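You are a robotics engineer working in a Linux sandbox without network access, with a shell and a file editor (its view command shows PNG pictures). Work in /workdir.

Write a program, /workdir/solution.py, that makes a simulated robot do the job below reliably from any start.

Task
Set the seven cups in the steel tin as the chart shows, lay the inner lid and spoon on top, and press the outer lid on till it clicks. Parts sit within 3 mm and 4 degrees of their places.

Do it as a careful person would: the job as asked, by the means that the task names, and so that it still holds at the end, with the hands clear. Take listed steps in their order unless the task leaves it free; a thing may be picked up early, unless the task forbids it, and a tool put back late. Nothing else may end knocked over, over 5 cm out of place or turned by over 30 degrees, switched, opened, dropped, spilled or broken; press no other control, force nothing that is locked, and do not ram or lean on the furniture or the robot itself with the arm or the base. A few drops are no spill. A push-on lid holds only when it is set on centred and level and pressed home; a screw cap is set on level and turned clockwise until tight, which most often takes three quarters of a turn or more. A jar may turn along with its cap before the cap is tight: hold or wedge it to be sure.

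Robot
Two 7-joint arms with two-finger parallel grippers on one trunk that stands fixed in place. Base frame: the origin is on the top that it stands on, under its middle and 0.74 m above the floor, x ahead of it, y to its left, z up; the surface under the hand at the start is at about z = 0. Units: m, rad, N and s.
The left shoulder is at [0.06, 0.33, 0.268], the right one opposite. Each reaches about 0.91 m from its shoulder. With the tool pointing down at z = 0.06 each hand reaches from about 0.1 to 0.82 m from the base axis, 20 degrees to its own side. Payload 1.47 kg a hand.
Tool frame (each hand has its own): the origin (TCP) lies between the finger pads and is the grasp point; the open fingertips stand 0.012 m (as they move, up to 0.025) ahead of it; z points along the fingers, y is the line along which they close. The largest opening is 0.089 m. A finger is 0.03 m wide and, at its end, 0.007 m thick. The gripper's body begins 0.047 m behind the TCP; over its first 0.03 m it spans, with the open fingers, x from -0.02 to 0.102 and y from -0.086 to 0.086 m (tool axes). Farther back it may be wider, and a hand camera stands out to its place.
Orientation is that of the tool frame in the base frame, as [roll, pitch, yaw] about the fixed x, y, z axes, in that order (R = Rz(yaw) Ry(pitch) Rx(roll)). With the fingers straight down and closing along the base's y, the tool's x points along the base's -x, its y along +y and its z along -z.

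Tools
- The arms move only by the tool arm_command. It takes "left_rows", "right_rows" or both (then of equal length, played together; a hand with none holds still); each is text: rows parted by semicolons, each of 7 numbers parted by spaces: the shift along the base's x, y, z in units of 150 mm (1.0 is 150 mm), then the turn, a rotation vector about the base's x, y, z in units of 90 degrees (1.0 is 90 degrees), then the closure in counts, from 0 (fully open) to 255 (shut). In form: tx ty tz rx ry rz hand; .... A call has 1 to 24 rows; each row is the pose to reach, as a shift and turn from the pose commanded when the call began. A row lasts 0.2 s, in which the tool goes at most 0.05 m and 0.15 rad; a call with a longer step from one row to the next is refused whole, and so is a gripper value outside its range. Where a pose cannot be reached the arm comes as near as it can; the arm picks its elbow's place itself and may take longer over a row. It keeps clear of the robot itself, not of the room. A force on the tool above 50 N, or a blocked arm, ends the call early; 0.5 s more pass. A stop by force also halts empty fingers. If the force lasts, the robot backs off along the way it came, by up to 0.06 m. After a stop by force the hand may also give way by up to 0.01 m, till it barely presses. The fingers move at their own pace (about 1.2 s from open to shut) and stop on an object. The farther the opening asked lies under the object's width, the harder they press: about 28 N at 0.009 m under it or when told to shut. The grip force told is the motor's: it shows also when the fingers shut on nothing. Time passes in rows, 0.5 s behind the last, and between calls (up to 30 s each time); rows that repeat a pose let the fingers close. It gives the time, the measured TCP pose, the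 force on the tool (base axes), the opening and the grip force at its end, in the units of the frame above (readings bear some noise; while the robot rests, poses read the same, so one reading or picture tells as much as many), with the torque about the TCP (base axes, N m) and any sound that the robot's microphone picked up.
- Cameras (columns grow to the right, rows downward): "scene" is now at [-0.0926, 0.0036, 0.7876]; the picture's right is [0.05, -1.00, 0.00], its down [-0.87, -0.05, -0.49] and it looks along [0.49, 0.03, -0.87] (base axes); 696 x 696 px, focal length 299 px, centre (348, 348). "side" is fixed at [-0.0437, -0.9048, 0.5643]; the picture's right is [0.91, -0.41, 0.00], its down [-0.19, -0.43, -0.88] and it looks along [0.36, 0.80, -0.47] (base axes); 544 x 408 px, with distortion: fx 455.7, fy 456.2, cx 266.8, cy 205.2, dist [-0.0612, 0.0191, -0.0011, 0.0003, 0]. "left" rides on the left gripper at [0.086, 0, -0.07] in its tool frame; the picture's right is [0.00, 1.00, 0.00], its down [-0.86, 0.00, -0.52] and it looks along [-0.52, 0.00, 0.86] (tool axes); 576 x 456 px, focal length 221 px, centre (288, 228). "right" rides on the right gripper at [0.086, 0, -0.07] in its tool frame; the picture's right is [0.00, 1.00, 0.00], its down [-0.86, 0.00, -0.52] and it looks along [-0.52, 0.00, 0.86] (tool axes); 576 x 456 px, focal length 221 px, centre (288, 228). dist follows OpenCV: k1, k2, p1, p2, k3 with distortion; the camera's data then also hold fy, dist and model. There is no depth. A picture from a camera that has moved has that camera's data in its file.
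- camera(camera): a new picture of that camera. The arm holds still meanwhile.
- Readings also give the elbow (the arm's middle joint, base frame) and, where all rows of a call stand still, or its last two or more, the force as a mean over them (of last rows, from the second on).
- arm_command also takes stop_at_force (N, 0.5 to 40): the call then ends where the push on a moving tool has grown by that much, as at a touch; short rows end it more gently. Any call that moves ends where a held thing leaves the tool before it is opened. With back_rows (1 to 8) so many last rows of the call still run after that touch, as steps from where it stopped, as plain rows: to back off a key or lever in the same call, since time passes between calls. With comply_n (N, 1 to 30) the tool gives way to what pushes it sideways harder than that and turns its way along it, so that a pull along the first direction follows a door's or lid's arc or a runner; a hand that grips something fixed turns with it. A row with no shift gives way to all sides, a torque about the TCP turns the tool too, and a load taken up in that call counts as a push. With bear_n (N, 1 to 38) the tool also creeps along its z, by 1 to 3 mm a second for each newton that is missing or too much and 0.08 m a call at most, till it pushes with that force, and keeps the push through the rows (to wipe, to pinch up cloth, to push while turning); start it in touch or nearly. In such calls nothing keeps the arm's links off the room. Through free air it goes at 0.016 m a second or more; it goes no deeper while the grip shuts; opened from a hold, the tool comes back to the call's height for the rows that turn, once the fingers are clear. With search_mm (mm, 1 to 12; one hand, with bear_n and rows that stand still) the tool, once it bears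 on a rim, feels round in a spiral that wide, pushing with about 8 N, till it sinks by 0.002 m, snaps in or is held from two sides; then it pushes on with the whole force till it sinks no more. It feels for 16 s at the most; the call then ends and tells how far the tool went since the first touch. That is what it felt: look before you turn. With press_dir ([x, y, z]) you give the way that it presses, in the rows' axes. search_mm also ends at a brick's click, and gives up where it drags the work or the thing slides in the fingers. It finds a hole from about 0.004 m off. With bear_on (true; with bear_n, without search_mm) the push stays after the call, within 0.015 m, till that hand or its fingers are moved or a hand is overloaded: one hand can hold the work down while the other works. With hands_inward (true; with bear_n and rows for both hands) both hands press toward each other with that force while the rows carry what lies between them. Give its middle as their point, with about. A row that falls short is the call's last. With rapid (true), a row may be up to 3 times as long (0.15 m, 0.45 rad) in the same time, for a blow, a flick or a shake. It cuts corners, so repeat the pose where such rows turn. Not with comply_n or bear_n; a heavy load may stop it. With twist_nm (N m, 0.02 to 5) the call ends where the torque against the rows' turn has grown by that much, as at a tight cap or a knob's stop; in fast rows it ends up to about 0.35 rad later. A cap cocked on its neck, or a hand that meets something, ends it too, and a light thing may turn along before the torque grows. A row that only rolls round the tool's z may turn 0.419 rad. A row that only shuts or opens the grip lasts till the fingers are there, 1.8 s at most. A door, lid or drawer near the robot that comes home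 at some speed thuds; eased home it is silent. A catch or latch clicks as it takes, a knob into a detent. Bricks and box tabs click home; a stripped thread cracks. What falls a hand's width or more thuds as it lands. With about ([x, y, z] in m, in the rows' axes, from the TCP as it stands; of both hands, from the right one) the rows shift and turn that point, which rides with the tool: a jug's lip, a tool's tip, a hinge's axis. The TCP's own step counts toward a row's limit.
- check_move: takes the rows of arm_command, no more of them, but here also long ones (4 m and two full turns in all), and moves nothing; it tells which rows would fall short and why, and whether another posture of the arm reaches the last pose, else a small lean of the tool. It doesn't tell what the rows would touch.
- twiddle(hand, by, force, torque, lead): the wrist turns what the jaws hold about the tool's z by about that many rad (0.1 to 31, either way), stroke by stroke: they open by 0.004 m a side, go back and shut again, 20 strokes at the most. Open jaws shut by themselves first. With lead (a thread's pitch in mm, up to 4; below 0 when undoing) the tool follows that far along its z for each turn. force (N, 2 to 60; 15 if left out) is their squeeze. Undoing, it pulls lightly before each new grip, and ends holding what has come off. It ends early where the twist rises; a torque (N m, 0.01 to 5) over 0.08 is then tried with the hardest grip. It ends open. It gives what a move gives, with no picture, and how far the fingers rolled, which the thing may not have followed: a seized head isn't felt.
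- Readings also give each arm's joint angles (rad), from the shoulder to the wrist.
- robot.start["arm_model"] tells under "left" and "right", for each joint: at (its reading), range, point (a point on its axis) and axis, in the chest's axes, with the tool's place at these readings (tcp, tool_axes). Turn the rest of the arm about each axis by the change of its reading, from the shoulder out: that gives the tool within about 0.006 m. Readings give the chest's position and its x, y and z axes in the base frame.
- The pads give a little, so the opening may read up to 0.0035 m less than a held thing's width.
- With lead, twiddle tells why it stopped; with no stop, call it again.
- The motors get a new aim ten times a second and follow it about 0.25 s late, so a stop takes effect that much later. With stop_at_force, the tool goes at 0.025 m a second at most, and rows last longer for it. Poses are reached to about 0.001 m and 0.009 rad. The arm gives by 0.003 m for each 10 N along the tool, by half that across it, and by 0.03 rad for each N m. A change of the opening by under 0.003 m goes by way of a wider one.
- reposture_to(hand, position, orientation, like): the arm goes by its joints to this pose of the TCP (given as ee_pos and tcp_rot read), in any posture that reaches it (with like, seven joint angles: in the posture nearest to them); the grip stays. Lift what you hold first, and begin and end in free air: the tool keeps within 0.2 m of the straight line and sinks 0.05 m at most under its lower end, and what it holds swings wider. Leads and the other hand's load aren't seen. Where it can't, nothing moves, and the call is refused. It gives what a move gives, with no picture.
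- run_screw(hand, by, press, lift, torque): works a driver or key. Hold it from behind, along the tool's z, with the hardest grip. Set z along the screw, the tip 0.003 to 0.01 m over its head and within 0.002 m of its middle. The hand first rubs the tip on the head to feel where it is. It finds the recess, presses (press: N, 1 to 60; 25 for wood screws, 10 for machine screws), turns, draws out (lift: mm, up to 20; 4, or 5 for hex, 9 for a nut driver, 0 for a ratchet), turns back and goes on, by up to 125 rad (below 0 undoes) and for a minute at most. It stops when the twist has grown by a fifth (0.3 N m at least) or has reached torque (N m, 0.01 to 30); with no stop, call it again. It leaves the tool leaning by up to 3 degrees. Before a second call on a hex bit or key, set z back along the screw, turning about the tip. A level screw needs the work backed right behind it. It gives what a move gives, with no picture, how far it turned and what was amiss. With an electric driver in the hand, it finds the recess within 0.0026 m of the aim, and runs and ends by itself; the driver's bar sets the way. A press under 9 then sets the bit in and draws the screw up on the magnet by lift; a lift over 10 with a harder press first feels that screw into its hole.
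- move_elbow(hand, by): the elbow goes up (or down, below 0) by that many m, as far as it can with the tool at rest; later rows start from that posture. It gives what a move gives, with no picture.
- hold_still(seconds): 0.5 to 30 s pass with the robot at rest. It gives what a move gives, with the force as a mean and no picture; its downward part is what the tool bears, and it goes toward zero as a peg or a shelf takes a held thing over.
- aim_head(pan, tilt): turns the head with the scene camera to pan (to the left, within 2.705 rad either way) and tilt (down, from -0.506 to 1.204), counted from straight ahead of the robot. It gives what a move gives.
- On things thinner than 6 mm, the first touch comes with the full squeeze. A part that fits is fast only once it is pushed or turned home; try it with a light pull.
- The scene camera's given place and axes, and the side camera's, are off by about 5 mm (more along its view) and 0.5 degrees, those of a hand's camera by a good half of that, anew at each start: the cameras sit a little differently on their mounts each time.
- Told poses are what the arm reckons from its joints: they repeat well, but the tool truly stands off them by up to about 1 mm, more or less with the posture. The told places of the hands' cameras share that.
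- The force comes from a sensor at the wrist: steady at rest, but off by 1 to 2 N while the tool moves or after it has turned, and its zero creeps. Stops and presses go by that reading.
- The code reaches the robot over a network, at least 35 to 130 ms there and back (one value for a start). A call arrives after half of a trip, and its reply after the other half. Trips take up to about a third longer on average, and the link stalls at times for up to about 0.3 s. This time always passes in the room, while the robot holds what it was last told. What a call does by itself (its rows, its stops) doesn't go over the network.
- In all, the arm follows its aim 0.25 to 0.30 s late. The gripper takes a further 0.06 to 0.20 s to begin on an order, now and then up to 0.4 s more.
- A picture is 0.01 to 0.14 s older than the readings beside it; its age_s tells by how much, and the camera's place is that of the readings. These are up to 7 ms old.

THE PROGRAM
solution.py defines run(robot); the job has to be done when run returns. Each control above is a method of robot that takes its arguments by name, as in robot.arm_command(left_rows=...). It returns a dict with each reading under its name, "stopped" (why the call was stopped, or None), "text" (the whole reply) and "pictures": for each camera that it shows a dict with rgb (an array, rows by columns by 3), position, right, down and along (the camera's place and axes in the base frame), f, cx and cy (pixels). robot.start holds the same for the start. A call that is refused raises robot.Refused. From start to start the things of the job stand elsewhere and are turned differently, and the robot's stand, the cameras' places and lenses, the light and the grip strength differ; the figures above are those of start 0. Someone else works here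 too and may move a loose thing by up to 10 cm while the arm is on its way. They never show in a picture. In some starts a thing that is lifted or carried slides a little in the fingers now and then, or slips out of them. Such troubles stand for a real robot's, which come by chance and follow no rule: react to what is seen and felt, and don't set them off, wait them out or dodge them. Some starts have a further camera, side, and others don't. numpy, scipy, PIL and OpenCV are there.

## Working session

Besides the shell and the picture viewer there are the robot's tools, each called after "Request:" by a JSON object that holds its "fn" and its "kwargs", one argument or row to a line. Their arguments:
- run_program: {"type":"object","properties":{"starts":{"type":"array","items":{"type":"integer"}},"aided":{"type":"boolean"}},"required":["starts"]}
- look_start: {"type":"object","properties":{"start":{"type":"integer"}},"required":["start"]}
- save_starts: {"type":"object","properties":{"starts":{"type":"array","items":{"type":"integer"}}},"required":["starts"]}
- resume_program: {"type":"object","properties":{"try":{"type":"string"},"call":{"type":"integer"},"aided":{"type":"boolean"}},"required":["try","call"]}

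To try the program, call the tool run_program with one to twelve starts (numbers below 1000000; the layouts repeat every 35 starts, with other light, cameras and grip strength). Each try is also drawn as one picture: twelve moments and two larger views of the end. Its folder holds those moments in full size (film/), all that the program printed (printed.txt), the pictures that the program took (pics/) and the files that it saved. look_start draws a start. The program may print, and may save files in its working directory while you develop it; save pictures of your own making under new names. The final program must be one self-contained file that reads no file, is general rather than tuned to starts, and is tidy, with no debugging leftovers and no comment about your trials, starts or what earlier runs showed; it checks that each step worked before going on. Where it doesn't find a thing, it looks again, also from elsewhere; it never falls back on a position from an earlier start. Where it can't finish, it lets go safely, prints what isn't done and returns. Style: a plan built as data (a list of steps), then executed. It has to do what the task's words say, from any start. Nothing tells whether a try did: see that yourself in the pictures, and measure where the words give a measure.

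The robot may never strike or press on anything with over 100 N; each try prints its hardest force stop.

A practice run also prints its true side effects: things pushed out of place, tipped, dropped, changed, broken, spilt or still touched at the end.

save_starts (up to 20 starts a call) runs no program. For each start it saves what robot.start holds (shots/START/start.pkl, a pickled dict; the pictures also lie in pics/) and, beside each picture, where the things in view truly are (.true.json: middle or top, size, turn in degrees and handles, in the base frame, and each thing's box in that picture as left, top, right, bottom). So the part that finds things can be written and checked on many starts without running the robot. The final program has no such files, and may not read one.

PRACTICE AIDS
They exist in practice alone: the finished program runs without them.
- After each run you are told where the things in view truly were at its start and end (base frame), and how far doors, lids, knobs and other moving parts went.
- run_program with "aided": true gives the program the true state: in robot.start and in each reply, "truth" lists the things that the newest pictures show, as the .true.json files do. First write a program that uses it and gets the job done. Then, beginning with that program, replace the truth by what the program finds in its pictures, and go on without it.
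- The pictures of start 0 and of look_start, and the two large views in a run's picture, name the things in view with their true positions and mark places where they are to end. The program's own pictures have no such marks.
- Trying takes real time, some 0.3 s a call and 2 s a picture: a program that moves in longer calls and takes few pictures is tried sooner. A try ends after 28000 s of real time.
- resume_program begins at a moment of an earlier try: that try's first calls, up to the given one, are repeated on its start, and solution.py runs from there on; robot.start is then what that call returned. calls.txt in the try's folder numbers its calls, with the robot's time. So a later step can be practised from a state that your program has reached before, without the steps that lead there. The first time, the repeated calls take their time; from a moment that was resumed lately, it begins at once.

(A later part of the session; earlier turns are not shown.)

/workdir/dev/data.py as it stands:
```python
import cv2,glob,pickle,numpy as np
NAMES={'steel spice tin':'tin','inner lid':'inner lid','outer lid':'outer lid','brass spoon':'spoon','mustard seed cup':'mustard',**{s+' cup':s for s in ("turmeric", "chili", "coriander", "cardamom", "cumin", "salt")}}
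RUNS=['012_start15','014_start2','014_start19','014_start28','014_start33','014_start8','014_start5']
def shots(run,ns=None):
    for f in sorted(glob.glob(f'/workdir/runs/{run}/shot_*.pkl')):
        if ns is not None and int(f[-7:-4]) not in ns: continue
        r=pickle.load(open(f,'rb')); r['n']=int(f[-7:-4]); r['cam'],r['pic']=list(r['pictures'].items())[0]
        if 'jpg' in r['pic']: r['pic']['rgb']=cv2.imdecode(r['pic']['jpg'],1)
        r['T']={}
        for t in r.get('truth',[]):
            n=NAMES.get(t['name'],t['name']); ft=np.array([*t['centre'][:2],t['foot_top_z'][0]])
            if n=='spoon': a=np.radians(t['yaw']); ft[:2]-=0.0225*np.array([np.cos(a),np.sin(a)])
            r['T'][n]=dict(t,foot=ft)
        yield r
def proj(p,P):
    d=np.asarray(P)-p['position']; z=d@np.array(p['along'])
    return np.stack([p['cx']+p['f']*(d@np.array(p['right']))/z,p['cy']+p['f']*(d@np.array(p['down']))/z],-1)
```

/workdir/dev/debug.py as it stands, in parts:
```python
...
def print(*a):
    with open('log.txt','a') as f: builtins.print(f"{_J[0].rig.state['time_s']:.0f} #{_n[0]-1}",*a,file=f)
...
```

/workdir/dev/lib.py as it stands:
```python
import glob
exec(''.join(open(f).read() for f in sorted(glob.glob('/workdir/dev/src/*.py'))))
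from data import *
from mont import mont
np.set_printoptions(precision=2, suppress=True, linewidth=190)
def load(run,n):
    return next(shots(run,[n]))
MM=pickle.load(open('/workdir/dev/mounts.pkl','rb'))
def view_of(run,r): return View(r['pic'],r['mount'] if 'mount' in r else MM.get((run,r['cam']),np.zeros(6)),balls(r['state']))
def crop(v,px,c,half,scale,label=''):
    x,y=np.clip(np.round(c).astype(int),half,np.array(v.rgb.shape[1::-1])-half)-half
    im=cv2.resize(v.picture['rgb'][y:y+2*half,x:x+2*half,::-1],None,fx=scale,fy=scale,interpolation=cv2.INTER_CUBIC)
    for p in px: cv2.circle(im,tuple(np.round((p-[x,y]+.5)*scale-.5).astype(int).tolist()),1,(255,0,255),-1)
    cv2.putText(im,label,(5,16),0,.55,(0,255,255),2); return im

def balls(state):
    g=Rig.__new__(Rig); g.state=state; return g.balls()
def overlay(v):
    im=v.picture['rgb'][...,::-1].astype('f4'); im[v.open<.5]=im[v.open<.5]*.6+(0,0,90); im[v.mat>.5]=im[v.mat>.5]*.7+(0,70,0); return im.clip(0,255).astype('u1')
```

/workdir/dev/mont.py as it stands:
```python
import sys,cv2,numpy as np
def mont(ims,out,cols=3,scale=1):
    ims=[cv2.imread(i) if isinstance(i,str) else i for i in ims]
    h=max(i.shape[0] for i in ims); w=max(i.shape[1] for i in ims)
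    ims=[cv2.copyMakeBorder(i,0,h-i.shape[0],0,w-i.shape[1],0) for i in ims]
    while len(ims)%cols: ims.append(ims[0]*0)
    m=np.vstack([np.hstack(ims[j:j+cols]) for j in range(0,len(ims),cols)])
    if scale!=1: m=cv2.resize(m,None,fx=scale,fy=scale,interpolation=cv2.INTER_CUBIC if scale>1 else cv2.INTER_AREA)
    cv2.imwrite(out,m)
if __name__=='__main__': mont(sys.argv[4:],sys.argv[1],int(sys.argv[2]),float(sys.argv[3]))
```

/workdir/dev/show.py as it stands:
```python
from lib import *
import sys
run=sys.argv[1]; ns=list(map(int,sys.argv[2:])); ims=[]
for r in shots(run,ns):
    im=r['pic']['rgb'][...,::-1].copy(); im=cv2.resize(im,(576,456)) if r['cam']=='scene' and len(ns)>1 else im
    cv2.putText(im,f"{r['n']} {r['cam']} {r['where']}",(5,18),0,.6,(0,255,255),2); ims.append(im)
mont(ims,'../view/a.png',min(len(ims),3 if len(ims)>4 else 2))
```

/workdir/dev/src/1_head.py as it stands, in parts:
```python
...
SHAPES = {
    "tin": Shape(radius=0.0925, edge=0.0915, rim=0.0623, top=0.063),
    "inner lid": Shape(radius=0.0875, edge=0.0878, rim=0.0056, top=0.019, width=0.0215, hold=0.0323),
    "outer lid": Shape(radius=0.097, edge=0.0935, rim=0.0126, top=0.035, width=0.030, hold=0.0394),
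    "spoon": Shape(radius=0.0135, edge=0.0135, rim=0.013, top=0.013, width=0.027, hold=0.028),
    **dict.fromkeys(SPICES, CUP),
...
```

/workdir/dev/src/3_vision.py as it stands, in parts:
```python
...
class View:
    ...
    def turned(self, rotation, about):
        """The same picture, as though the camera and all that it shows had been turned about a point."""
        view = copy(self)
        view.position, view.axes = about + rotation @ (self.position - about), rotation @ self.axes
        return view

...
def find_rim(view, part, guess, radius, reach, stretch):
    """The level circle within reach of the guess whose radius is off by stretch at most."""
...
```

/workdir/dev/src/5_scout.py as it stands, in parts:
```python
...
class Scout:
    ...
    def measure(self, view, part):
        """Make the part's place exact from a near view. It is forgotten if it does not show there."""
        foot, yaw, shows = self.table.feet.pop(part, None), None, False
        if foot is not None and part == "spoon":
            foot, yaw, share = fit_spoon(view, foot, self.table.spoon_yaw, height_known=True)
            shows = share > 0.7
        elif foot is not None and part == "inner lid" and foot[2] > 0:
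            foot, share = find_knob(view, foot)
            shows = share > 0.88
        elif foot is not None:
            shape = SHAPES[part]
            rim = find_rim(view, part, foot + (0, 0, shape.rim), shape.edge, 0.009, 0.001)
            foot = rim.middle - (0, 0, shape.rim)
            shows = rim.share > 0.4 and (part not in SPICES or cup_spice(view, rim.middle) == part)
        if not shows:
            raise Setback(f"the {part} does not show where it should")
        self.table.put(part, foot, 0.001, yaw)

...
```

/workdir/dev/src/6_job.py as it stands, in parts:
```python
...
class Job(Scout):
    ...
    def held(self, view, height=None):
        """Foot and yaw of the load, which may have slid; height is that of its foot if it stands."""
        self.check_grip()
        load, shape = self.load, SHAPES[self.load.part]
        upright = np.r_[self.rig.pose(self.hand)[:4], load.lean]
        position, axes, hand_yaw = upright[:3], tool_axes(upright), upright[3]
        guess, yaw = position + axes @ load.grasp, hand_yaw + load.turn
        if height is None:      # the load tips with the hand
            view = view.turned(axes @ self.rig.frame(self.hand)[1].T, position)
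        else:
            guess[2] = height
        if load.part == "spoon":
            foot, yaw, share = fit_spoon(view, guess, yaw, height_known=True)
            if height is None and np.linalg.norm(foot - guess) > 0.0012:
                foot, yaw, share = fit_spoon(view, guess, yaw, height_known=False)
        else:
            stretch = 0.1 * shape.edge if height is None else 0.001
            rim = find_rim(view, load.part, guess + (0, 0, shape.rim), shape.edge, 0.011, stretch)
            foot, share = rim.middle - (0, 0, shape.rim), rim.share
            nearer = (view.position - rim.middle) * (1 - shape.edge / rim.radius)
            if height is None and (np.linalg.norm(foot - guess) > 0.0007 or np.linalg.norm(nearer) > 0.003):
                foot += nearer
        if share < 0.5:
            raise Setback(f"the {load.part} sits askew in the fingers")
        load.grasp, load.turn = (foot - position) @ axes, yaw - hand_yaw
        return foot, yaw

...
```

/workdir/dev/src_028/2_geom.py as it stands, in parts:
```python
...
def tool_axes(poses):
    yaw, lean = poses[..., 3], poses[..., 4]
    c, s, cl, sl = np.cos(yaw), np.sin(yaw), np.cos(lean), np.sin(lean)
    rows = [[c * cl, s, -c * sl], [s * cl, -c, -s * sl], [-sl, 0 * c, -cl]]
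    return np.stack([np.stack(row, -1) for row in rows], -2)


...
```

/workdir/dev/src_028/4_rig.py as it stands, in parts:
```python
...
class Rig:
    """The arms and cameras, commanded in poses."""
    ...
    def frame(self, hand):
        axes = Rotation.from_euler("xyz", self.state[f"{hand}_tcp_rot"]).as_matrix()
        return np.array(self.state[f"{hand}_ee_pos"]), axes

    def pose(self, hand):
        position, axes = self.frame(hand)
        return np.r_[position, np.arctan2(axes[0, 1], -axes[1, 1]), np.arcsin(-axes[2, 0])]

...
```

```bash
cd /workdir/dev; sed -i 's/shows = share > 0.7$/shows = share > 0.6/' src/5_scout.py; cat > t.py <<'E'
from lib import *
import os
rows=[]
for d in sorted(glob.glob('/workdir/runs/02[678]*')):
    run=os.path.basename(d); g=None
    for f in sorted(glob.glob(d+'/shot_*.pkl')):
        r0=pickle.load(open(f,'rb'))
        if not r0['load'] or r0['where'] not in('pick','aim') or r0['load'][0]=='spoon': continue
        part,hold=r0['load']; shape=SHAPES[part]; r=load(run,int(f[-7:-4])); v=view_of(run,r)
        if part not in r['T']: continue
        R=Rig.__new__(Rig); R.state=r['state']; p,A=R.frame(r['cam']); pose=R.pose(r['cam']); T=(r['T'][part]['foot']-p)@A
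        if r['where']=='pick':
            lean=pose[4]; rim=find_rim(v,part,r['feet'][part]+(0,0,shape.rim),shape.edge,.011,.001); g=(rim.middle-(0,0,shape.rim)-p)@A; T0=T; r00=rim.radius; continue
        B=tool_axes(np.r_[pose[:4],lean]); v=v.turned(B@A.T,p)
        rim=find_rim(v,part,p+B@g+(0,0,shape.rim),shape.edge,.011,.1*shape.edge)
        rows.append((run,r['n'],part,(T-T0)*1000,((rim.middle-(0,0,shape.rim)-p)@B-g)*1000,(v.position-rim.middle)*(1-shape.edge/rim.radius)@B*1000,(r00-shape.edge)*1000,(rim.radius-shape.edge)*1000))
pickle.dump(rows,open('/tmp/sl.pkl','wb'))
E
time ./py t.py; cat > t2.py <<'E'
import pickle,numpy as np
np.set_printoptions(precision=1,suppress=True,linewidth=200)
R=pickle.load(open('/tmp/sl.pkl','rb')); N=np.linalg.norm
last=None
for r in R:
    if N(r[3])>2.2 and last!=(r[0],r[2]): print(r[0][-3:],r[1],r[2],'true',r[3],'seen',r[4],'nearer',r[5]); last=(r[0],r[2])
for name,sel in [('cups',lambda p:p not in('salt','inner lid','outer lid'))]+[(q,lambda p,q=q:p==q) for q in('salt','inner lid','outer lid')]:
    Q=[r for r in R if sel(r[2]) and N(r[3])<=2.2]
    print(name,len(Q),'seen',np.percentile([N(r[4]) for r in Q],[50,90,99,100]),'nearer',np.percentile([N(r[5]) for r in Q],[50,90,99,100]),'r0',np.percentile([r[6] for r in Q],[5,50,95]).round(2)*10,'r',np.percentile([r[7] for r in Q],[5,50,95])*10,'meanseen',np.mean([r[4] for r in Q],0))
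E
./py t2.py
```

```text
148 89 outer lid true [ 3.7 -0.4  1.3] seen [2.6 1.2 0. ] nearer [ 0.3 -0.  -0.4]
149 51 mustard true [-0.9 -0.1 -7. ] seen [-9.7 -0.4  0. ] nearer [ 8.2  0.2 -6.2]
152 46 salt true [ 0.4 -0.   4.9] seen [4.9 0.1 0. ] nearer [-4.7  0.1  4.9]
156 76 inner lid true [ 0.4 -0.1 -3. ] seen [-3.4 -0.6 -0. ] nearer [ 3.6 -0.1 -3.8]
160 86 outer lid true [ 4.8 -0.2  0.4] seen [ 5.7 -0.3  0. ] nearer [ 0.3  0.  -0.4]
165 19 turmeric true [-21.9   1.1  17.2] seen [-4.6  0.7 -0. ] nearer [-11.5   0.1   9.6]
170 65 cardamom true [0.2 0.1 3.5] seen [ 2.2 -0.3  0. ] nearer [-2.5 -0.   2.6]
170 71 coriander true [-0.2 -0.   5.5] seen [ 4.3 -0.   0. ] nearer [-4.7 -0.   5. ]
172 94 inner lid true [-0.3 -0.3 -3.4] seen [-3.5 -0.1 -0. ] nearer [ 3.3 -0.  -3.7]
175 82 outer lid true [-1.1  0.6  4.6] seen [ 2.2  0.8 -0. ] nearer [-3.5 -0.1  4.1]
178 86 inner lid true [-0.3  0.5 -4.2] seen [-3.9  0.7 -0. ] nearer [ 3.8 -0.1 -3.9]
179 27 chili true [1.9 0.2 1.4] seen [ 0.1 -0.3  0. ] nearer [-1.2  0.   1.1]
179 33 cumin true [-1.6 -1.7 -0.1] seen [ 0.1 -0.5 -0. ] nearer [ 0.5 -0.  -0.4]
cups 485 seen [0.5 1.1 1.7 2.4] nearer [0.4 1.1 1.9 2.8] r0 [-3.2 -0.6  1.6] r [-3.2 -0.7  1.9] meanseen [-0. -0. -0.]
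salt 83 seen [0.5 1.2 2.  2.3] nearer [0.5 2.1 3.  3.1] r0 [-6.  -1.7  1.5] r [-6.6 -1.1  0.5] meanseen [-0.   0.1  0. ]
inner lid 61 seen [0.7 1.1 1.3 1.4] nearer [0.5 1.  1.7 1.7] r0 [-0.7  3.1  5.8] r [-0.4  3.1  7.4] meanseen [-0.1  0.2  0. ]
outer lid 64 seen [0.6 1.  1.3 1.5] nearer [0.2 0.7 1.8 2. ] r0 [-2.6  0.   8.4] r [-1.8  1.3  9.6] meanseen [0.2 0.1 0. ]
real	0m45.106s
user	0m43.304s
sys	0m2.180s
```

```bash
cd /workdir/dev; sed -i 's/np.linalg.norm(foot - guess) > 0.0007 or np.linalg.norm(nearer) > 0.003)/np.linalg.norm(foot - guess) > 0.0015 or np.linalg.norm(nearer) > 0.0035)/' src/6_job.py; grep -n "0.0035)" src/6_job.py; cat src/*.py debug.py > ../solution.py; python3 -c "import ast;ast.parse(open('../solution.py').read())"
```

```text
172:            if height is None and (np.linalg.norm(foot - guess) > 0.0015 or np.linalg.norm(nearer) > 0.0035):
```

Request:
{"fn": "run_program", "kwargs": {
  "starts": [170,177,180,184,185,186,187,188,189,190,191,192],
  "aided": true
}}

```text
start 170: the program ran to its end; ended at 669 s after 519 calls; force stops 0; side effects: none; picture: runs/030_start170/film.png
truly, at the start (base frame, m): steel spice tin middle [0.305, -0.031, 0.032], turned -88.0 degrees; turmeric cup middle [0.147, -0.454, 0.018], turned 96.0 degrees; chili cup middle [0.257, -0.279, 0.018], turned -145.0 degrees; coriander cup middle [0.113, -0.081, 0.018], turned -49.0 degrees; mustard seed cup middle [0.431, -0.219, 0.018], turned 80.0 degrees; cardamom cup middle [0.084, -0.2, 0.018], turned -80.0 degrees; cumin cup middle [0.342, -0.397, 0.018], turned -33.0 degrees; salt cup middle [0.463, -0.383, 0.018], turned 84.0 degrees; inner lid middle [0.233, 0.421, 0.01], turned -74.0 degrees; brass spoon middle [0.413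, 0.331, 0.007], turned 90.0 degrees; outer lid middle [0.307, 0.179, 0.018], turned -89.0 degrees; leaflet middle [0.609, 0.055, 0.133], turned -90.0 degrees; spice chart middle [0.612, -0.34, 0.133], turned -90.0 degrees; steelware carton middle [0.63, 0.445, 0.08], turned -88.0 degrees
truly, at the end (base frame, m): steel spice tin middle [0.305, -0.031, 0.032], turned -88.0 degrees; turmeric cup middle [0.305, -0.032, 0.022], turned -54.0 degrees; chili cup middle [0.365, -0.03, 0.022], turned -116.0 degrees; coriander cup middle [0.334, -0.083, 0.022], turned 58.0 degrees; mustard seed cup middle [0.275, -0.082, 0.022], turned 123.0 degrees; cardamom cup middle [0.245, -0.032, 0.022], turned -171.0 degrees; cumin cup middle [0.274, 0.021, 0.022], turned 102.0 degrees; salt cup middle [0.333, 0.02, 0.022], turned -166.0 degrees; inner lid middle [0.305, -0.031, 0.05], turned -103.0 degrees; brass spoon middle [0.257, -0.031, 0.05], turned -89.0 degrees; outer lid middle [0.305, -0.031, 0.071], turned -111.0 degrees

start 177: the program ran to its end; ended at 706 s after 498 calls; force stops 0; side effects: none; picture: runs/030_start177/film.png
truly, at the start (base frame, m): steel spice tin middle [0.277, -0.16, 0.032], turned -98.0 degrees; turmeric cup middle [0.351, -0.446, 0.018], turned -159.0 degrees; chili cup middle [0.252, -0.335, 0.018], turned -157.0 degrees; coriander cup middle [0.051, -0.437, 0.018], turned -122.0 degrees; mustard seed cup middle [0.226, -0.6, 0.018], turned -107.0 degrees; cardamom cup middle [0.426, -0.335, 0.018], turned -38.0 degrees; cumin cup middle [0.426, -0.201, 0.018], turned 178.0 degrees; salt cup middle [0.426, -0.568, 0.018], turned 164.0 degrees; inner lid middle [0.34, 0.335, 0.01], turned -87.0 degrees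; brass spoon middle [0.464, -0.101, 0.007], turned -125.0 degrees; outer lid middle [0.33, 0.083, 0.018], turned -97.0 degrees; leaflet middle [0.614, -0.061, 0.133], turned -90.0 degrees
truly, at the end (base frame, m): steel spice tin middle [0.278, -0.162, 0.032], turned -98.0 degrees; turmeric cup middle [0.278, -0.161, 0.022], turned -58.0 degrees; chili cup middle [0.338, -0.161, 0.022], turned -113.0 degrees; coriander cup middle [0.307, -0.213, 0.022], turned -90.0 degrees; mustard seed cup middle [0.248, -0.214, 0.022], turned 21.0 degrees; cardamom cup middle [0.219, -0.162, 0.022], turned -39.0 degrees; cumin cup middle [0.25, -0.109, 0.022], turned -69.0 degrees; salt cup middle [0.307, -0.11, 0.022], turned -107.0 degrees; inner lid middle [0.279, -0.162, 0.05], turned -154.0 degrees; brass spoon middle [0.23, -0.162, 0.05], turned -90.0 degrees; outer lid middle [0.278, -0.162, 0.071], turned -119.0 degrees

start 180: the program ran to its end; ended at 600 s after 450 calls; force stops 0; side effects: none; picture: runs/030_start180/film.png
truly, at the start (base frame, m): steel spice tin middle [0.204, -0.028, 0.032], turned -172.0 degrees; turmeric cup middle [0.341, -0.435, 0.018], turned -144.0 degrees; chili cup middle [0.41, -0.335, 0.018], turned 36.0 degrees; coriander cup middle [0.313, -0.244, 0.018], turned 11.0 degrees; mustard seed cup middle [0.218, -0.311, 0.018], turned 62.0 degrees; cardamom cup middle [0.372, -0.062, 0.018], turned -91.0 degrees; cumin cup middle [0.411, -0.231, 0.018], turned -152.0 degrees; salt cup middle [0.138, -0.183, 0.018], turned -103.0 degrees; inner lid middle [0.237, 0.491, 0.01], turned -8.0 degrees; brass spoon middle [0.395, 0.05, 0.007], turned 37.0 degrees; outer lid middle [0.306, 0.234, 0.018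], turned -64.0 degrees; leaflet middle [0.617, 0.162, 0.133], turned -90.0 degrees; spice chart middle [0.616, -0.237, 0.133], turned -90.0 degrees
truly, at the end (base frame, m): steel spice tin middle [0.206, -0.03, 0.032], turned -172.0 degrees; turmeric cup middle [0.206, -0.03, 0.022], turned -53.0 degrees; chili cup middle [0.266, -0.029, 0.022], turned 60.0 degrees; coriander cup middle [0.235, -0.081, 0.022], turned 116.0 degrees; mustard seed cup middle [0.176, -0.082, 0.022], turned 70.0 degrees; cardamom cup middle [0.146, -0.03, 0.022], turned -128.0 degrees; cumin cup middle [0.176, 0.023, 0.022], turned -47.0 degrees; salt cup middle [0.235, 0.022, 0.022], turned -127.0 degrees; inner lid middle [0.206, -0.03, 0.05], turned -120.0 degrees; brass spoon middle [0.157, -0.029, 0.05], turned -90.0 degrees; outer lid middle [0.206, -0.03, 0.071], turned -109.0 degrees

start 184: the program ran to its end; ended at 639 s after 515 calls; force stops 0; side effects: none; picture: runs/030_start184/film.png
truly, at the start (base frame, m): steel spice tin middle [0.206, 0.008, 0.032], turned 21.0 degrees; turmeric cup middle [0.378, -0.49, 0.018], turned -46.0 degrees; chili cup middle [0.229, -0.413, 0.018], turned 164.0 degrees; coriander cup middle [0.063, -0.216, 0.018], turned 43.0 degrees; mustard seed cup middle [0.259, -0.174, 0.018], turned 46.0 degrees; cardamom cup middle [0.204, -0.303, 0.018], turned -93.0 degrees; cumin cup middle [0.348, -0.338, 0.018], turned -163.0 degrees; salt cup middle [0.398, -0.166, 0.018], turned 81.0 degrees; inner lid middle [0.268, 0.485, 0.01], turned -3.0 degrees; brass spoon middle [0.407, 0.135, 0.007], turned -1.0 degrees; outer lid middle [0.245, 0.24, 0.018], turned -90.0 degrees; leaflet middle [0.56,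 0.124, 0.133], turned -90.0 degrees; spice chart middle [0.546, -0.292, 0.133], turned -91.0 degrees
truly, at the end (base frame, m): steel spice tin middle [0.206, 0.008, 0.032], turned 21.0 degrees; turmeric cup middle [0.206, 0.007, 0.022], turned 51.0 degrees; chili cup middle [0.266, 0.008, 0.022], turned -136.0 degrees; coriander cup middle [0.236, -0.044, 0.022], turned 75.0 degrees; mustard seed cup middle [0.177, -0.044, 0.022], turned 61.0 degrees; cardamom cup middle [0.146, 0.008, 0.022], turned -110.0 degrees; cumin cup middle [0.178, 0.06, 0.022], turned -43.0 degrees; salt cup middle [0.235, 0.059, 0.022], turned 107.0 degrees; inner lid middle [0.206, 0.007, 0.05], turned -108.0 degrees; brass spoon middle [0.158, 0.007, 0.05], turned -90.0 degrees; outer lid middle [0.206, 0.008, 0.071], turned -120.0 degrees; orange panel middle [0.23, -0.929, 0.064], turned -90.0 degrees

start 185: the program ran to its end; ended at 616 s after 471 calls; force stops 0; side effects: none; picture: runs/030_start185/film.png
truly, at the start (base frame, m): steel spice tin middle [0.3, -0.024, 0.032], turned -85.0 degrees; turmeric cup middle [0.41, -0.337, 0.018], turned 32.0 degrees; chili cup middle [0.209, -0.478, 0.018], turned 103.0 degrees; coriander cup middle [0.217, -0.26, 0.018], turned 28.0 degrees; mustard seed cup middle [0.368, -0.497, 0.018], turned -74.0 degrees; cardamom cup middle [0.31, -0.21, 0.018], turned -84.0 degrees; cumin cup middle [0.424, -0.227, 0.018], turned 27.0 degrees; salt cup middle [0.282, -0.389, 0.018], turned -173.0 degrees; inner lid middle [0.37, 0.46, 0.01], turned 89.0 degrees; brass spoon middle [0.453, 0.04, 0.007], turned 140.0 degrees; outer lid middle [0.261, 0.214, 0.018], turned -106.0 degrees; leaflet middle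 [0.613, 0.067, 0.133], turned -89.0 degrees; spice chart middle [0.609, -0.325, 0.133], turned -90.0 degrees; steelware carton middle [0.63, 0.445, 0.08], turned -88.0 degrees
truly, at the end (base frame, m): steel spice tin middle [0.3, -0.023, 0.032], turned -85.0 degrees; turmeric cup middle [0.301, -0.023, 0.022], turned 83.0 degrees; chili cup middle [0.36, -0.023, 0.022], turned 139.0 degrees; coriander cup middle [0.33, -0.075, 0.022], turned 164.0 degrees; mustard seed cup middle [0.271, -0.074, 0.022], turned 15.0 degrees; cardamom cup middle [0.241, -0.022, 0.022], turned -117.0 degrees; cumin cup middle [0.271, 0.03, 0.022], turned 131.0 degrees; salt cup middle [0.331, 0.028, 0.022], turned -96.0 degrees; inner lid middle [0.301, -0.023, 0.05], turned 13.0 degrees; brass spoon middle [0.252, -0.023, 0.05], turned -90.0 degrees; outer lid middle [0.3, -0.023, 0.071], turned -121.0 degrees

start 186: the program ran to its end; ended at 1288 s after 926 calls; force stops 0; side effects: none; picture: runs/030_start186/film.png
truly, at the start (base frame, m): steel spice tin middle [0.277, 0.015, 0.032], turned -88.0 degrees; turmeric cup middle [0.43, -0.263, 0.018], turned 136.0 degrees; chili cup middle [0.176, -0.306, 0.018], turned 13.0 degrees; coriander cup middle [0.133, -0.16, 0.018], turned 76.0 degrees; mustard seed cup middle [0.447, -0.014, 0.018], turned 97.0 degrees; cardamom cup middle [0.272, -0.245, 0.018], turned -97.0 degrees; cumin cup middle [0.376, -0.166, 0.018], turned 74.0 degrees; salt cup middle [0.202, -0.444, 0.018], turned -44.0 degrees; inner lid middle [0.355, 0.5, 0.01], turned -179.0 degrees; brass spoon middle [0.449, 0.35, 0.007], turned 170.0 degrees; outer lid middle [0.224, 0.233, 0.018], turned -179.0 degrees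; leaflet middle [0.614, 0.088, 0.133], turned -91.0 degrees; spice chart middle [0.609, -0.275, 0.133], turned -90.0 degrees; steelware carton middle [0.63, 0.495, 0.08], turned -88.0 degrees
truly, at the end (base frame, m): steel spice tin middle [0.277, 0.015, 0.032], turned -88.0 degrees; turmeric cup middle [0.277, 0.015, 0.022], turned -172.0 degrees; chili cup middle [0.336, 0.015, 0.022], turned 6.0 degrees; coriander cup middle [0.307, -0.036, 0.022], turned -6.0 degrees; mustard seed cup middle [0.247, -0.037, 0.022], turned 120.0 degrees; cardamom cup middle [0.217, 0.015, 0.022], turned -9.0 degrees; cumin cup middle [0.248, 0.067, 0.022], turned 165.0 degrees; salt cup middle [0.307, 0.066, 0.022], turned 15.0 degrees; inner lid middle [0.278, 0.015, 0.05], turned 98.0 degrees; brass spoon middle [0.445, 0.352, 0.007], turned 173.0 degrees; outer lid middle [0.224, 0.233, 0.018], turned -179.0 degrees

start 187: the program ran to its end; ended at 573 s after 439 calls; force stops 0; side effects: none; picture: runs/030_start187/film.png
truly, at the start (base frame, m): steel spice tin middle [0.287, 0.089, 0.032], turned -87.0 degrees; turmeric cup middle [0.424, -0.327, 0.018], turned 162.0 degrees; chili cup middle [0.439, -0.022, 0.018], turned -96.0 degrees; coriander cup middle [0.153, -0.071, 0.018], turned -77.0 degrees; mustard seed cup middle [0.262, -0.089, 0.018], turned 14.0 degrees; cardamom cup middle [0.103, -0.189, 0.018], turned -119.0 degrees; cumin cup middle [0.41, -0.178, 0.018], turned 87.0 degrees; salt cup middle [0.306, -0.191, 0.018], turned 95.0 degrees; inner lid middle [0.34, 0.545, 0.01], turned 53.0 degrees; brass spoon middle [0.385, 0.272, 0.007], turned -98.0 degrees; outer lid middle [0.252, 0.298, 0.018], turned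 -180.0 degrees; leaflet middle [0.596, 0.209, 0.133], turned -89.0 degrees; spice chart middle [0.611, -0.221, 0.133], turned -90.0 degrees; steelware carton middle [0.63, 0.545, 0.08], turned -88.0 degrees
truly, at the end (base frame, m): steel spice tin middle [0.288, 0.089, 0.032], turned -87.0 degrees; turmeric cup middle [0.288, 0.089, 0.022], turned -138.0 degrees; chili cup middle [0.348, 0.089, 0.022], turned -63.0 degrees; coriander cup middle [0.319, 0.036, 0.022], turned -24.0 degrees; mustard seed cup middle [0.259, 0.036, 0.022], turned 23.0 degrees; cardamom cup middle [0.227, 0.088, 0.022], turned -172.0 degrees; cumin cup middle [0.259, 0.14, 0.022], turned -177.0 degrees; salt cup middle [0.317, 0.14, 0.022], turned 124.0 degrees; inner lid middle [0.289, 0.088, 0.05], turned -29.0 degrees; brass spoon middle [0.239, 0.088, 0.05], turned -90.0 degrees; outer lid middle [0.252, 0.298, 0.018], turned -180.0 degrees; leaflet middle [0.596, 0.209, 0.133], turned -89.0 degrees

start 188: the program ran to its end; ended at 578 s after 452 calls; force stops 0; side effects: none; picture: runs/030_start188/film.png
truly, at the start (base frame, m): steel spice tin middle [0.3, -0.045, 0.032], turned -90.0 degrees; turmeric cup middle [0.454, -0.348, 0.018], turned -130.0 degrees; chili cup middle [0.276, -0.431, 0.018], turned -77.0 degrees; coriander cup middle [0.088, -0.118, 0.018], turned 90.0 degrees; mustard seed cup middle [0.267, -0.202, 0.018], turned 172.0 degrees; cardamom cup middle [0.254, -0.315, 0.018], turned -84.0 degrees; cumin cup middle [0.069, -0.207, 0.018], turned -25.0 degrees; salt cup middle [0.357, -0.331, 0.018], turned 49.0 degrees; inner lid middle [0.369, 0.441, 0.01], turned 140.0 degrees; brass spoon middle [0.454, -0.15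, 0.007], turned 4.0 degrees; outer lid middle [0.339, 0.191, 0.018], turned -82.0 degrees; leaflet middle [0.607, 0.099, 0.133], turned -89.0 degrees; spice chart middle [0.615, -0.316, 0.133], turned -91.0 degrees; steelware carton middle [0.63, 0.445, 0.08], turned -88.0 degrees
truly, at the end (base frame, m): steel spice tin middle [0.3, -0.046, 0.032], turned -90.0 degrees; turmeric cup middle [0.3, -0.046, 0.022], turned -41.0 degrees; chili cup middle [0.359, -0.046, 0.022], turned -54.0 degrees; coriander cup middle [0.33, -0.096, 0.022], turned 75.0 degrees; mustard seed cup middle [0.271, -0.098, 0.022], turned -166.0 degrees; cardamom cup middle [0.241, -0.046, 0.022], turned -45.0 degrees; cumin cup middle [0.27, 0.005, 0.022], turned 21.0 degrees; salt cup middle [0.33, 0.006, 0.022], turned 108.0 degrees; inner lid middle [0.3, -0.046, 0.05], turned 57.0 degrees; brass spoon middle [0.253, -0.045, 0.05], turned -90.0 degrees; outer lid middle [0.3, -0.046, 0.071], turned -113.0 degrees

start 189: the program ran to its end; ended at 664 s after 476 calls; force stops 0; side effects: none; picture: runs/030_start189/film.png
truly, at the start (base frame, m): steel spice tin middle [0.3, -0.262, 0.032], turned -89.0 degrees; turmeric cup middle [0.34, -0.666, 0.018], turned -62.0 degrees; chili cup middle [0.164, -0.466, 0.018], turned 63.0 degrees; coriander cup middle [0.118, -0.577, 0.018], turned -160.0 degrees; mustard seed cup middle [0.351, -0.527, 0.018], turned -21.0 degrees; cardamom cup middle [0.446, -0.403, 0.018], turned -98.0 degrees; cumin cup middle [0.455, -0.267, 0.018], turned -177.0 degrees; salt cup middle [0.449, -0.534, 0.018], turned 180.0 degrees; inner lid middle [0.339, 0.24, 0.01], turned 50.0 degrees; brass spoon middle [0.392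, 0.011, 0.007], turned 100.0 degrees; outer lid middle [0.245, -0.007, 0.018], turned -91.0 degrees; leaflet middle [0.609, -0.145, 0.133], turned -90.0 degrees; steelware carton middle [0.63, 0.245, 0.08], turned -88.0 degrees
truly, at the end (base frame, m): steel spice tin middle [0.301, -0.262, 0.032], turned -89.0 degrees; turmeric cup middle [0.3, -0.262, 0.022], turned 6.0 degrees; chili cup middle [0.361, -0.262, 0.022], turned 99.0 degrees; coriander cup middle [0.33, -0.312, 0.022], turned -144.0 degrees; mustard seed cup middle [0.272, -0.314, 0.022], turned 61.0 degrees; cardamom cup middle [0.24, -0.261, 0.022], turned -53.0 degrees; cumin cup middle [0.271, -0.209, 0.022], turned 165.0 degrees; salt cup middle [0.331, -0.211, 0.022], turned -83.0 degrees; inner lid middle [0.301, -0.261, 0.05], turned 6.0 degrees; brass spoon middle [0.252, -0.261, 0.05], turned -90.0 degrees; outer lid middle [0.301, -0.262, 0.071], turned -136.0 degrees

start 190: the program ran to its end; ended at 648 s after 504 calls; force stops 1, the hardest at 50 N; side effects: none; picture: runs/030_start190/film.png
truly, at the start (base frame, m): steel spice tin middle [0.228, 0.045, 0.032], turned -24.0 degrees; turmeric cup middle [0.381, -0.274, 0.018], turned 180.0 degrees; chili cup middle [0.326, -0.17, 0.018], turned 143.0 degrees; coriander cup middle [0.062, -0.23, 0.018], turned 89.0 degrees; mustard seed cup middle [0.4, -0.374, 0.018], turned 172.0 degrees; cardamom cup middle [0.407, -0.068, 0.018], turned -177.0 degrees; cumin cup middle [0.152, -0.157, 0.018], turned -151.0 degrees; salt cup middle [0.296, -0.312, 0.018], turned -104.0 degrees; inner lid middle [0.257, 0.533, 0.01], turned -142.0 degrees; brass spoon middle [0.39, 0.191, 0.007], turned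 -93.0 degrees; outer lid middle [0.248, 0.289, 0.018], turned -90.0 degrees; spice chart middle [0.559, -0.225, 0.133], turned -90.0 degrees; leaflet middle [0.542, 0.207, 0.133], turned -91.0 degrees
truly, at the end (base frame, m): steel spice tin middle [0.228, 0.047, 0.032], turned -23.0 degrees; turmeric cup middle [0.227, 0.048, 0.022], turned 143.0 degrees; chili cup middle [0.287, 0.047, 0.022], turned -155.0 degrees; coriander cup middle [0.258, -0.005, 0.022], turned 147.0 degrees; mustard seed cup middle [0.198, -0.005, 0.022], turned -91.0 degrees; cardamom cup middle [0.169, 0.046, 0.022], turned 123.0 degrees; cumin cup middle [0.198, 0.099, 0.022], turned 135.0 degrees; salt cup middle [0.258, 0.098, 0.022], turned -20.0 degrees; inner lid middle [0.228, 0.046, 0.05], turned 113.0 degrees; brass spoon middle [0.179, 0.046, 0.05], turned -89.0 degrees; outer lid middle [0.228, 0.047, 0.071], turned -60.0 degrees; orange panel middle [0.23, -0.879, 0.064], turned -90.0 degrees

start 191: the program ran to its end; ended at 635 s after 475 calls; force stops 0; side effects: none; picture: runs/030_start191/film.png
truly, at the start (base frame, m): steel spice tin middle [0.269, 0.067, 0.032], turned -89.0 degrees; turmeric cup middle [0.138, -0.233, 0.018], turned 175.0 degrees; chili cup middle [0.288, -0.409, 0.018], turned 169.0 degrees; coriander cup middle [0.268, -0.102, 0.018], turned -174.0 degrees; mustard seed cup middle [0.168, -0.097, 0.018], turned -158.0 degrees; cardamom cup middle [0.358, -0.159, 0.018], turned 87.0 degrees; cumin cup middle [0.433, -0.056, 0.018], turned -75.0 degrees; salt cup middle [0.403, -0.393, 0.018], turned 148.0 degrees; inner lid middle [0.386, 0.552, 0.01], turned 93.0 degrees; brass spoon middle [0.438,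 0.117, 0.007], turned -131.0 degrees; outer lid middle [0.267, 0.323, 0.018], turned -73.0 degrees; leaflet middle [0.598, 0.163, 0.133], turned -89.0 degrees; spice chart middle [0.6, -0.231, 0.133], turned -92.0 degrees; steelware carton middle [0.63, 0.545, 0.08], turned -88.0 degrees
truly, at the end (base frame, m): steel spice tin middle [0.269, 0.067, 0.032], turned -89.0 degrees; turmeric cup middle [0.27, 0.066, 0.022], turned -131.0 degrees; chili cup middle [0.329, 0.067, 0.022], turned -175.0 degrees; coriander cup middle [0.299, 0.015, 0.022], turned -99.0 degrees; mustard seed cup middle [0.239, 0.015, 0.022], turned -158.0 degrees; cardamom cup middle [0.209, 0.067, 0.022], turned 58.0 degrees; cumin cup middle [0.239, 0.119, 0.022], turned 6.0 degrees; salt cup middle [0.299, 0.118, 0.022], turned -146.0 degrees; inner lid middle [0.27, 0.066, 0.05], turned 3.0 degrees; brass spoon middle [0.221, 0.066, 0.05], turned -90.0 degrees; outer lid middle [0.269, 0.067, 0.071], turned -133.0 degrees

start 192: the program ran to its end; ended at 511 s after 414 calls; force stops 0; side effects: none; picture: runs/030_start192/film.png
truly, at the start (base frame, m): steel spice tin middle [0.267, 0.145, 0.032], turned -94.0 degrees; turmeric cup middle [0.322, -0.291, 0.018], turned -84.0 degrees; chili cup middle [0.444, -0.252, 0.018], turned 126.0 degrees; coriander cup middle [0.331, -0.072, 0.018], turned 152.0 degrees; mustard seed cup middle [0.148, -0.015, 0.018], turned 1.0 degrees; cardamom cup middle [0.438, 0.052, 0.018], turned -70.0 degrees; cumin cup middle [0.445, -0.081, 0.018], turned -163.0 degrees; salt cup middle [0.126, -0.157, 0.018], turned -2.0 degrees; inner lid middle [0.389, 0.614, 0.01], turned 75.0 degrees; brass spoon middle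 [0.443, 0.305, 0.007], turned -114.0 degrees; outer lid middle [0.281, 0.374, 0.018], turned -102.0 degrees; spice chart middle [0.609, -0.125, 0.133], turned -90.0 degrees; leaflet middle [0.611, 0.243, 0.133], turned -90.0 degrees; steelware carton middle [0.63, 0.645, 0.08], turned -88.0 degrees
truly, at the end (base frame, m): steel spice tin middle [0.267, 0.144, 0.032], turned -94.0 degrees; turmeric cup middle [0.267, 0.145, 0.022], turned -48.0 degrees; chili cup middle [0.328, 0.144, 0.022], turned 83.0 degrees; coriander cup middle [0.297, 0.093, 0.022], turned 147.0 degrees; mustard seed cup middle [0.238, 0.092, 0.022], turned 9.0 degrees; cardamom cup middle [0.207, 0.145, 0.022], turned -30.0 degrees; cumin cup middle [0.237, 0.197, 0.022], turned 94.0 degrees; salt cup middle [0.297, 0.195, 0.022], turned 34.0 degrees; inner lid middle [0.267, 0.144, 0.05], turned -15.0 degrees; brass spoon middle [0.219, 0.144, 0.05], turned -90.0 degrees; outer lid middle [0.267, 0.144, 0.071], turned -162.0 degrees; orange panel middle [0.28, -0.779, 0.064], turned -90.0 degrees
```

```bash
cd /workdir/dev; python3 brief.py 030 | grep -v "^   {\|real\| survey " | cut -c1-190 | head -120
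```

```text
== 030_start170
136 #17 turmeric: the turmeric has slipped out
172 #24 turmeric: the turmeric has slipped out
181 #27 result turmeric OFF [1.6 2. ] true [1. 1.]
258 #37   held chili share 0.99 change [-0.8 -0.  13.2] SLID err (array([-1.1, -0.3,  0.2]), 0)
351 #50   held mustard share 1.33 change [-0.6 -0.3  4.4] SLID err (array([-0.4,  0.5,  0. ]), 0)
535 #76       no right [24.1 -8.3 14.  -4.8  0. ]
   >R t33.8 R t23.3 turm1.4 R t-0.2 turm1.0 L t-0.6 chil0.8 R t-0.1 cumi1.1 R t0.1 must0.9 R t7.4 salt1.6 >R t7.0 R t8.9 card0.8 R t9.4 cori0.7 >R t6.3 R t-0.1 inne0.0 L t-0.2 spoo0.8 L t1.4
== 030_start177
106 #14 mount [-0.2  1.6 -1.1  6.5 -0.9 -1.5] 0.43 [1.01, 1.02, 1.03, 0.95]
106 #14 mount [-0.2  1.7 -1.1  6.9 -1.  -1.5] 0.43 [1.01, 1.03, 1.04, 1.0]
129 #19 MOVED turmeric [ 351. -446.    0.] [ 431. -491.    0.] 0
129 #19 turmeric: the turmeric does not show where it should
149 #24   held turmeric share 1.42 change [-0.5 -0.1  0. ]  err (array([-2.4,  1.3,  0. ]), 0)
287 #40   measure tin share 1.12 err [ 0.2 -2.6  0. ]
331 #46   measure tin share 0.51 err [-0.1 -2.9  0. ]
576 #79   measure spoon share 1.0 err [-2.5 -1.4  0. ]
580 #80   measure spoon share 1.0 err [-3.7 -0.4  0. ]
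   R R t-0.2 turm1.4 L t-0.4 chil1.5 R t0.1 cumi0.9 R t-0.2 must0.6 R t8.2 salt0.5 R t8.7 card1.1 >R t7.3 R t7.9 cori0.5 L t0.5 inne1.0 >R t5.1 L t-0.2 spoo1.4 L t1.4
== 030_start180
   R t-0.1 turm1.0 R t-0.1 chil0.9 R t0.1 cumi1.2 >R t6.8 R t0.0 must0.6 >R t7.3 R t8.5 salt0.6 R t7.7 card0.5 R t8.1 cori0.4 L t0.2 inne1.0 L t0.3 spoo1.2 L t1.7
== 030_start184
294 #45 MOVED salt [ 398. -166.    0.] [ 392. -112.    0.] 0
294 #45 salt: the salt does not show where it should
378 #60 cardamom: stopped in row 5 (right hand): the held thing left the tool; the commanded pose is now the measured one
   R t0.3 turm0.0 >R t6.7 R t0.1 chil0.5 R t0.5 cumi1.8 R t0.3 must0.5 R R t8.7 salt0.9 >R t7.4 R R t8.6 card0.5 >R t7.5 R t9.2 cori0.6 L t0.0 inne1.0 L t-0.3 spoo1.4 R t6.6
== 030_start185
495 #75 spoon: the spoon needs another grip where it stands
   R t0.2 turm0.0 >R t6.8 R t-0.0 chil0.6 R t0.4 cumi1.4 R t-0.0 must1.1 R t8.6 salt0.4 R t8.5 card0.9 >R t7.3 R t9.2 cori0.6 L t-0.2 inne0.0 L R t0.2 spoo1.1 R t1.6
== 030_start186
319 #46 salt: the salt has slipped out
344 #51 salt: stopped in row 14 (right hand): the held thing left the tool; the commanded pose is now the measured one
523 #79 spoon: the spoon does not show where it should
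544 #83 spoon: stopped in row 5 (left hand): the held thing left the tool; the commanded pose is now the measured one
618 #94 spoon: the spoon does not show where it should
692 #105 spoon: the spoon does not show where it should
765 #116 spoon: the spoon does not show where it should
828 #125 spoon: the spoon does not show where it should
904 #136 spoon: the spoon does not show where it should
986 #149 spoon: the spoon does not show where it should
1058 #160 spoon: the spoon does not show where it should
1131 #171 spoon: the spoon does not show where it should
1209 #184 spoon: the spoon does not show where it should
1281 #195 spoon: the spoon does not show where it should
1288 #195 Not done: spoon, outer lid
   R t-0.0 turm0.0 >R t6.8 R t-0.0 chil0.5 R t0.1 cumi0.6 R t-0.0 must0.6 >R t40.6 R R t8.4 salt0.5 L t8.0 card0.5 L t8.2 cori0.5 L t-0.1 inne1.0 >L >L >L >L >L >L >L >L >L >L >L >L
== 030_start187
173 #26   held chili share 1.47 change [-0.6 -0.4 -4.2] SLID err (array([ 0.4,  1. , -0.9]), 0)
203 #30 cumin: stopped in row 5 (right hand): the held thing left the tool; the commanded pose is now the measured one
539 #82       no right [ 65.6 127.3  14.  -61.9   0. ]
563 #85 outer lid: the right hand fell short
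563 #85 outer lid: the right hand fell short
564 #85 outer lid: the right hand fell short
565 #85 outer lid: the right hand fell short
566 #85 outer lid: the right hand fell short
567 #85 outer lid: the right hand fell short
568 #85 outer lid: the right hand fell short
569 #85 outer lid: the right hand fell short
570 #85 outer lid: the right hand fell short
570 #85 outer lid: the right hand fell short
571 #85 outer lid: the right hand fell short
572 #85 outer lid: the right hand fell short
573 #85 Not done: outer lid
   R t0.1 turm1.0 R t-0.7 chil0.6 R R t0.1 cumi1.1 R t0.4 must1.4 R t8.8 salt0.9 >R t7.3 R t8.6 card1.7 R t8.8 cori1.9 L t-0.2 inne1.4 L t0.2 spoo0.8 R
== 030_start188
445 #66 inner lid: the inner lid has slipped out
479 #73   held inner lid share 1.0 change [ 0.6 -0.3 -4.2] SLID err (array([-0.6,  0.4,  1. ]), 0)
   R t-0.1 turm1.0 R t0.2 chil0.5 >R t6.9 R t0.0 cumi0.5 R t0.4 must0.5 R t9.1 salt0.6 L t8.7 card0.5 L t8.7 cori0.6 L L t0.9 inne1.0 L t-0.2 spoo2.0 L t1.2
== 030_start189
241 #35   held cumin share 1.57 change [-0.8 -0.1 -3.9] SLID err (array([-0.3, -0.6,  0.3]), 0)
520 #72   held inner lid share 1.08 change [-0.3  0.1 -3.5] SLID err (array([-0.8, -0. ,  0.8]), 0)
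   R t-0.1 turm1.0 >R t6.4 R t-0.3 chil0.5 R t0.0 cumi0.6 >R t15.8 L t-0.0 must0.6 R t8.3 salt0.4 R t10.2 card1.7 R t9.1 cori0.8 R t0.2 inne0.0 L t0.3 spoo0.1 R t1.0
== 030_start190
328 #52 MOVED salt [ 296. -312.    0.] [ 260. -350.    0.] 0
328 #52 salt: the salt does not show where it should
586 #91       no right [ 64.6 127.2  14.  -61.8   0. ]
   L t0.4 turm1.4 L t0.2 chil1.6 L t0.4 cumi0.9 R t-0.1 must0.8 R >R t7.2 R t8.8 salt0.8 R t8.1 card0.6 >R t6.7 R t8.9 cori1.3 L t0.2 inne1.0 L t-0.2 spoo1.3 R t1.8
== 030_start191
530 #78 outer lid: the right hand fell short
   >R t7.5 R t0.1 turm1.4 R t-0.1 chil0.5 R t0.1 cumi0.5 R t0.2 must0.6 R t8.0 salt0.8 R t8.4 card0.5 R t8.3 cori0.5 L t-0.1 inne1.0 L t-0.3 spoo1.3 R >L t6.9 L t2.1
== 030_start192
116 #17 MOVED turmeric [ 322. -291.    0.] [ 279. -209.    0.] 0
116 #17 turmeric: the turmeric does not show where it should
145 #23 turmeric: the turmeric did not go down into its place
   R R t-7.4 turm0.0 R t-0.1 chil1.5 R t0.0 cumi0.6 R t0.4 must1.5 L t9.0 salt0.5 L t8.1 card0.5 L t8.7 cori0.5 L t0.1 inne1.0 L t-0.1 spoo1.4 L t1.8
```

```bash
cd /workdir/dev; sed -n '/move spoon/,$p' ../runs/030_start186/log.txt | head -24 | cut -c1-150; echo; tail -22 ../runs/030_start187/log.txt | head -12| cut -c1-150;  awk '$2>530 && $2<566' ../runs/030_start187/calls.txt | tr '\n' ';'; echo; tail -14 ../runs/030_start190/log.txt | cut -c1-150; echo; grep -A8 -m1 "move outer" ../runs/030_start191/log.txt | cut -c1-150; echo; tail -11 ../runs/030_start184/log.txt | cut -c1-150; echo; grep "#2[0-5] " ../runs/030_start192/log.txt | cut -c1-150; ./py show.py 030_start186 79 82 83 94
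```

```text
518 #78 move spoon left cost 3.6 lean -0.15 RELAY
523 #79   measure spoon share 0.57 err None
523 #79 spoon: the spoon does not show where it should
527 #81 move spoon left cost 3.8 lean 0.0 RELAY
532 #82   measure spoon share 1.0 err [-0.2 -0.4  0. ]
536 #83   measure spoon share 1.0 err [-0.6 -0.6  0. ]
544 #83 spoon: stopped in row 5 (left hand): the held thing left the tool; the commanded pose is now the measured one
547 #84 MOVED spoon [471.2 346.1   0. ] [467.3 349.3   0. ] 0
554 #86   measure tin share 0.97 err [-0.1 -0.   0. ]
558 #87   measure tin share 1.0 err [-0.4 -0.7  0. ]
582 #88   measure tin share 1.01 err [0.7 0.5 0. ]
587 #89   measure tin share 1.0 err [0.7 0.4 0. ]
611 #93 move spoon left cost 4.1 lean -0.15 RELAY
618 #94   measure spoon share 0.42 err None
618 #94 spoon: the spoon does not show where it should
627 #97   measure tin share 0.88 err [-0.  0.  0.]
632 #98   measure tin share 0.99 err [ 0.1 -0.2  0. ]
655 #99   measure tin share 0.98 err [0.6 0.5 0. ]
660 #100   measure tin share 1.0 err [0.6 0.6 0. ]
684 #104 move spoon left cost 4.1 lean -0.15 RELAY
692 #105   measure spoon share 0.42 err None
692 #105 spoon: the spoon does not show where it should
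700 #108   measure tin share 0.87 err [0. 0. 0.]
704 #109   measure tin share 0.95 err [-0.4 -0.5  0. ]

529 #82   measure tin share 0.95 err [-0.4 -0.3  0. ]
529 #82   measure spoon share 1.0 err [-0.4  0.5  0. ]
529 #82 result spoon OK [0.1 0. ] true [ 0.1 -0.8]
539 #82       no right [ 65.6 127.3  14.  -61.9   0. ]
539 #82 move outer lid right cost 2.0 lean 0.0 
551 #83   measure tin share 0.99 err [0.2 0.4 0. ]
556 #84   measure outer lid share 0.7 err [0.5 0.5 0. ]
561 #85   measure outer lid share 0.75 err [0.4 0.5 0. ]
563 #85 outer lid: the right hand fell short
563 #85 outer lid: the right hand fell short
564 #85 outer lid: the right hand fell short
565 #85 outer lid: the right hand fell short
408 535.6 s arm_command;409 536.9 s arm_command;410 538.7 s reposture_to;411 538.9 s check_move;412 539.0 s check_move;413 539.2 s check_move;414 539.3 s check_move;415 544.8 s arm_command;416 550.3 s arm_command;417 551.4 s hold_still;418 551.6 s camera;419 551.8 s check_move;420 555.1 s arm_command;421 556.2 s hold_still;422 556.4 s camera;423 558.9 s arm_command;424 560.2 s arm_command;425 561.3 s hold_still;426 561.5 s camera;427 562.6 s arm_command;428 563.4 s arm_command;429 564.3 s arm_command;430 565.2 s arm_command;
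578 #91   measure tin share 0.96 err [-0.4  0.   0. ]
578 #91   measure spoon share 1.0 err [0.  0.3 0. ]
578 #91 result spoon OK [-0.7 -0.3] true [-1.2 -0.5]
586 #91       no right [ 64.6 127.2  14.  -61.8   0. ]
586 #91 move outer lid right cost 2.0 lean 0.0 
599 #92   measure tin share 1.02 err [-1.1 -0.4  0. ]
604 #93   measure outer lid share 0.72 err [-1.2 -0.7  0. ]
607 #94   measure outer lid share 0.74 err [-1.3 -0.8  0. ]
613 #95   held outer lid share 0.77 change [ 0.3 -0.3 -0. ]  err (array([-1.3, -0.5,  0. ]), 0)
619 #96   held outer lid share 0.77 change [ 0.3  0.6 -0. ]  err (array([ 0.3, -0.8,  1.7]), 1)
623 #97   held outer lid share 0.73 change [-0.3 -0.2  0. ]  err (array([-0.8, -0.6,  1.7]), 1)
626 #97   touch at 1.8 stopped in row 6 (right hand): the force on the to
633 #98   measure outer lid share 0.64 err [-0.7 -0.8 -0. ]
648 #98 real 1545

507 #76 move outer lid right cost 1.6 lean 0.0 
521 #77   measure tin share 1.0 err [-0.5 -0.7  0. ]
526 #78   measure outer lid share 0.74 err [ 0.2 -0.9  0. ]
530 #78 outer lid: the right hand fell short
554 #80 move outer lid left cost 2.6 lean 0.15 RELAY
560 #81   measure outer lid share 0.77 err [ 1.4 -0.3  0. ]
564 #82   measure outer lid share 0.68 err [ 1.4 -0.2  0. ]
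578 #82   touch at 6.9 stopped in row 19 (left hand): the force on the to
584 #83 MOVED outer lid [267. 323.   0.] [299. 325.   0.] 0

569 #91 result spoon OK [ 1.1 -1.3] true [ 1. -1.]
582 #91 move outer lid right cost 1.5 lean 0.0 
592 #92   measure tin share 1.01 err [1.  1.1 0. ]
596 #93   measure outer lid share 0.74 err [0.4 0.7 0. ]
600 #94   measure outer lid share 0.72 err [0.1 0.7 0. ]
605 #95   held outer lid share 0.77 change [-0.1  0.8 -0. ]  err (array([0.4, 0.7, 0. ]), 0)
612 #96   held outer lid share 0.77 change [-0.2 -1.5  1.2]  err (array([-0.1,  0.8,  0.6]), 0)
616 #97   held outer lid share 0.77 change [-0.9  0.2 -0. ]  err (array([-0. ,  0.1, -0.2]), 0)
618 #97   touch at 6.6 stopped in row 4 (right hand): the force on the to
627 #98   measure outer lid share 0.65 err [ 0.9  0.7 -0. ]
639 #98 real 1648

124 #20   measure turmeric share 0.99 err [-0.3 -0.1  0. ]
127 #21   measure turmeric share 0.96 err [-0.3 -0.2  0. ]
134 #22   held turmeric share 1.44 change [ 0.5 -0.2 -0. ]  err (array([ 0.1, -0. ,  0. ]), 0)
141 #23   held turmeric share 1.4 change [ 0.1 -0.6 -0. ]  err (array([-0.8,  0.6,  0.5]), 0)
141 #23   measure tin share 0.79 err [-0.2 -0.   0. ]
145 #23   touch at -7.4 stopped in row 10 (right hand): the held thing lef
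145 #23 turmeric: the turmeric did not go down into its place
```

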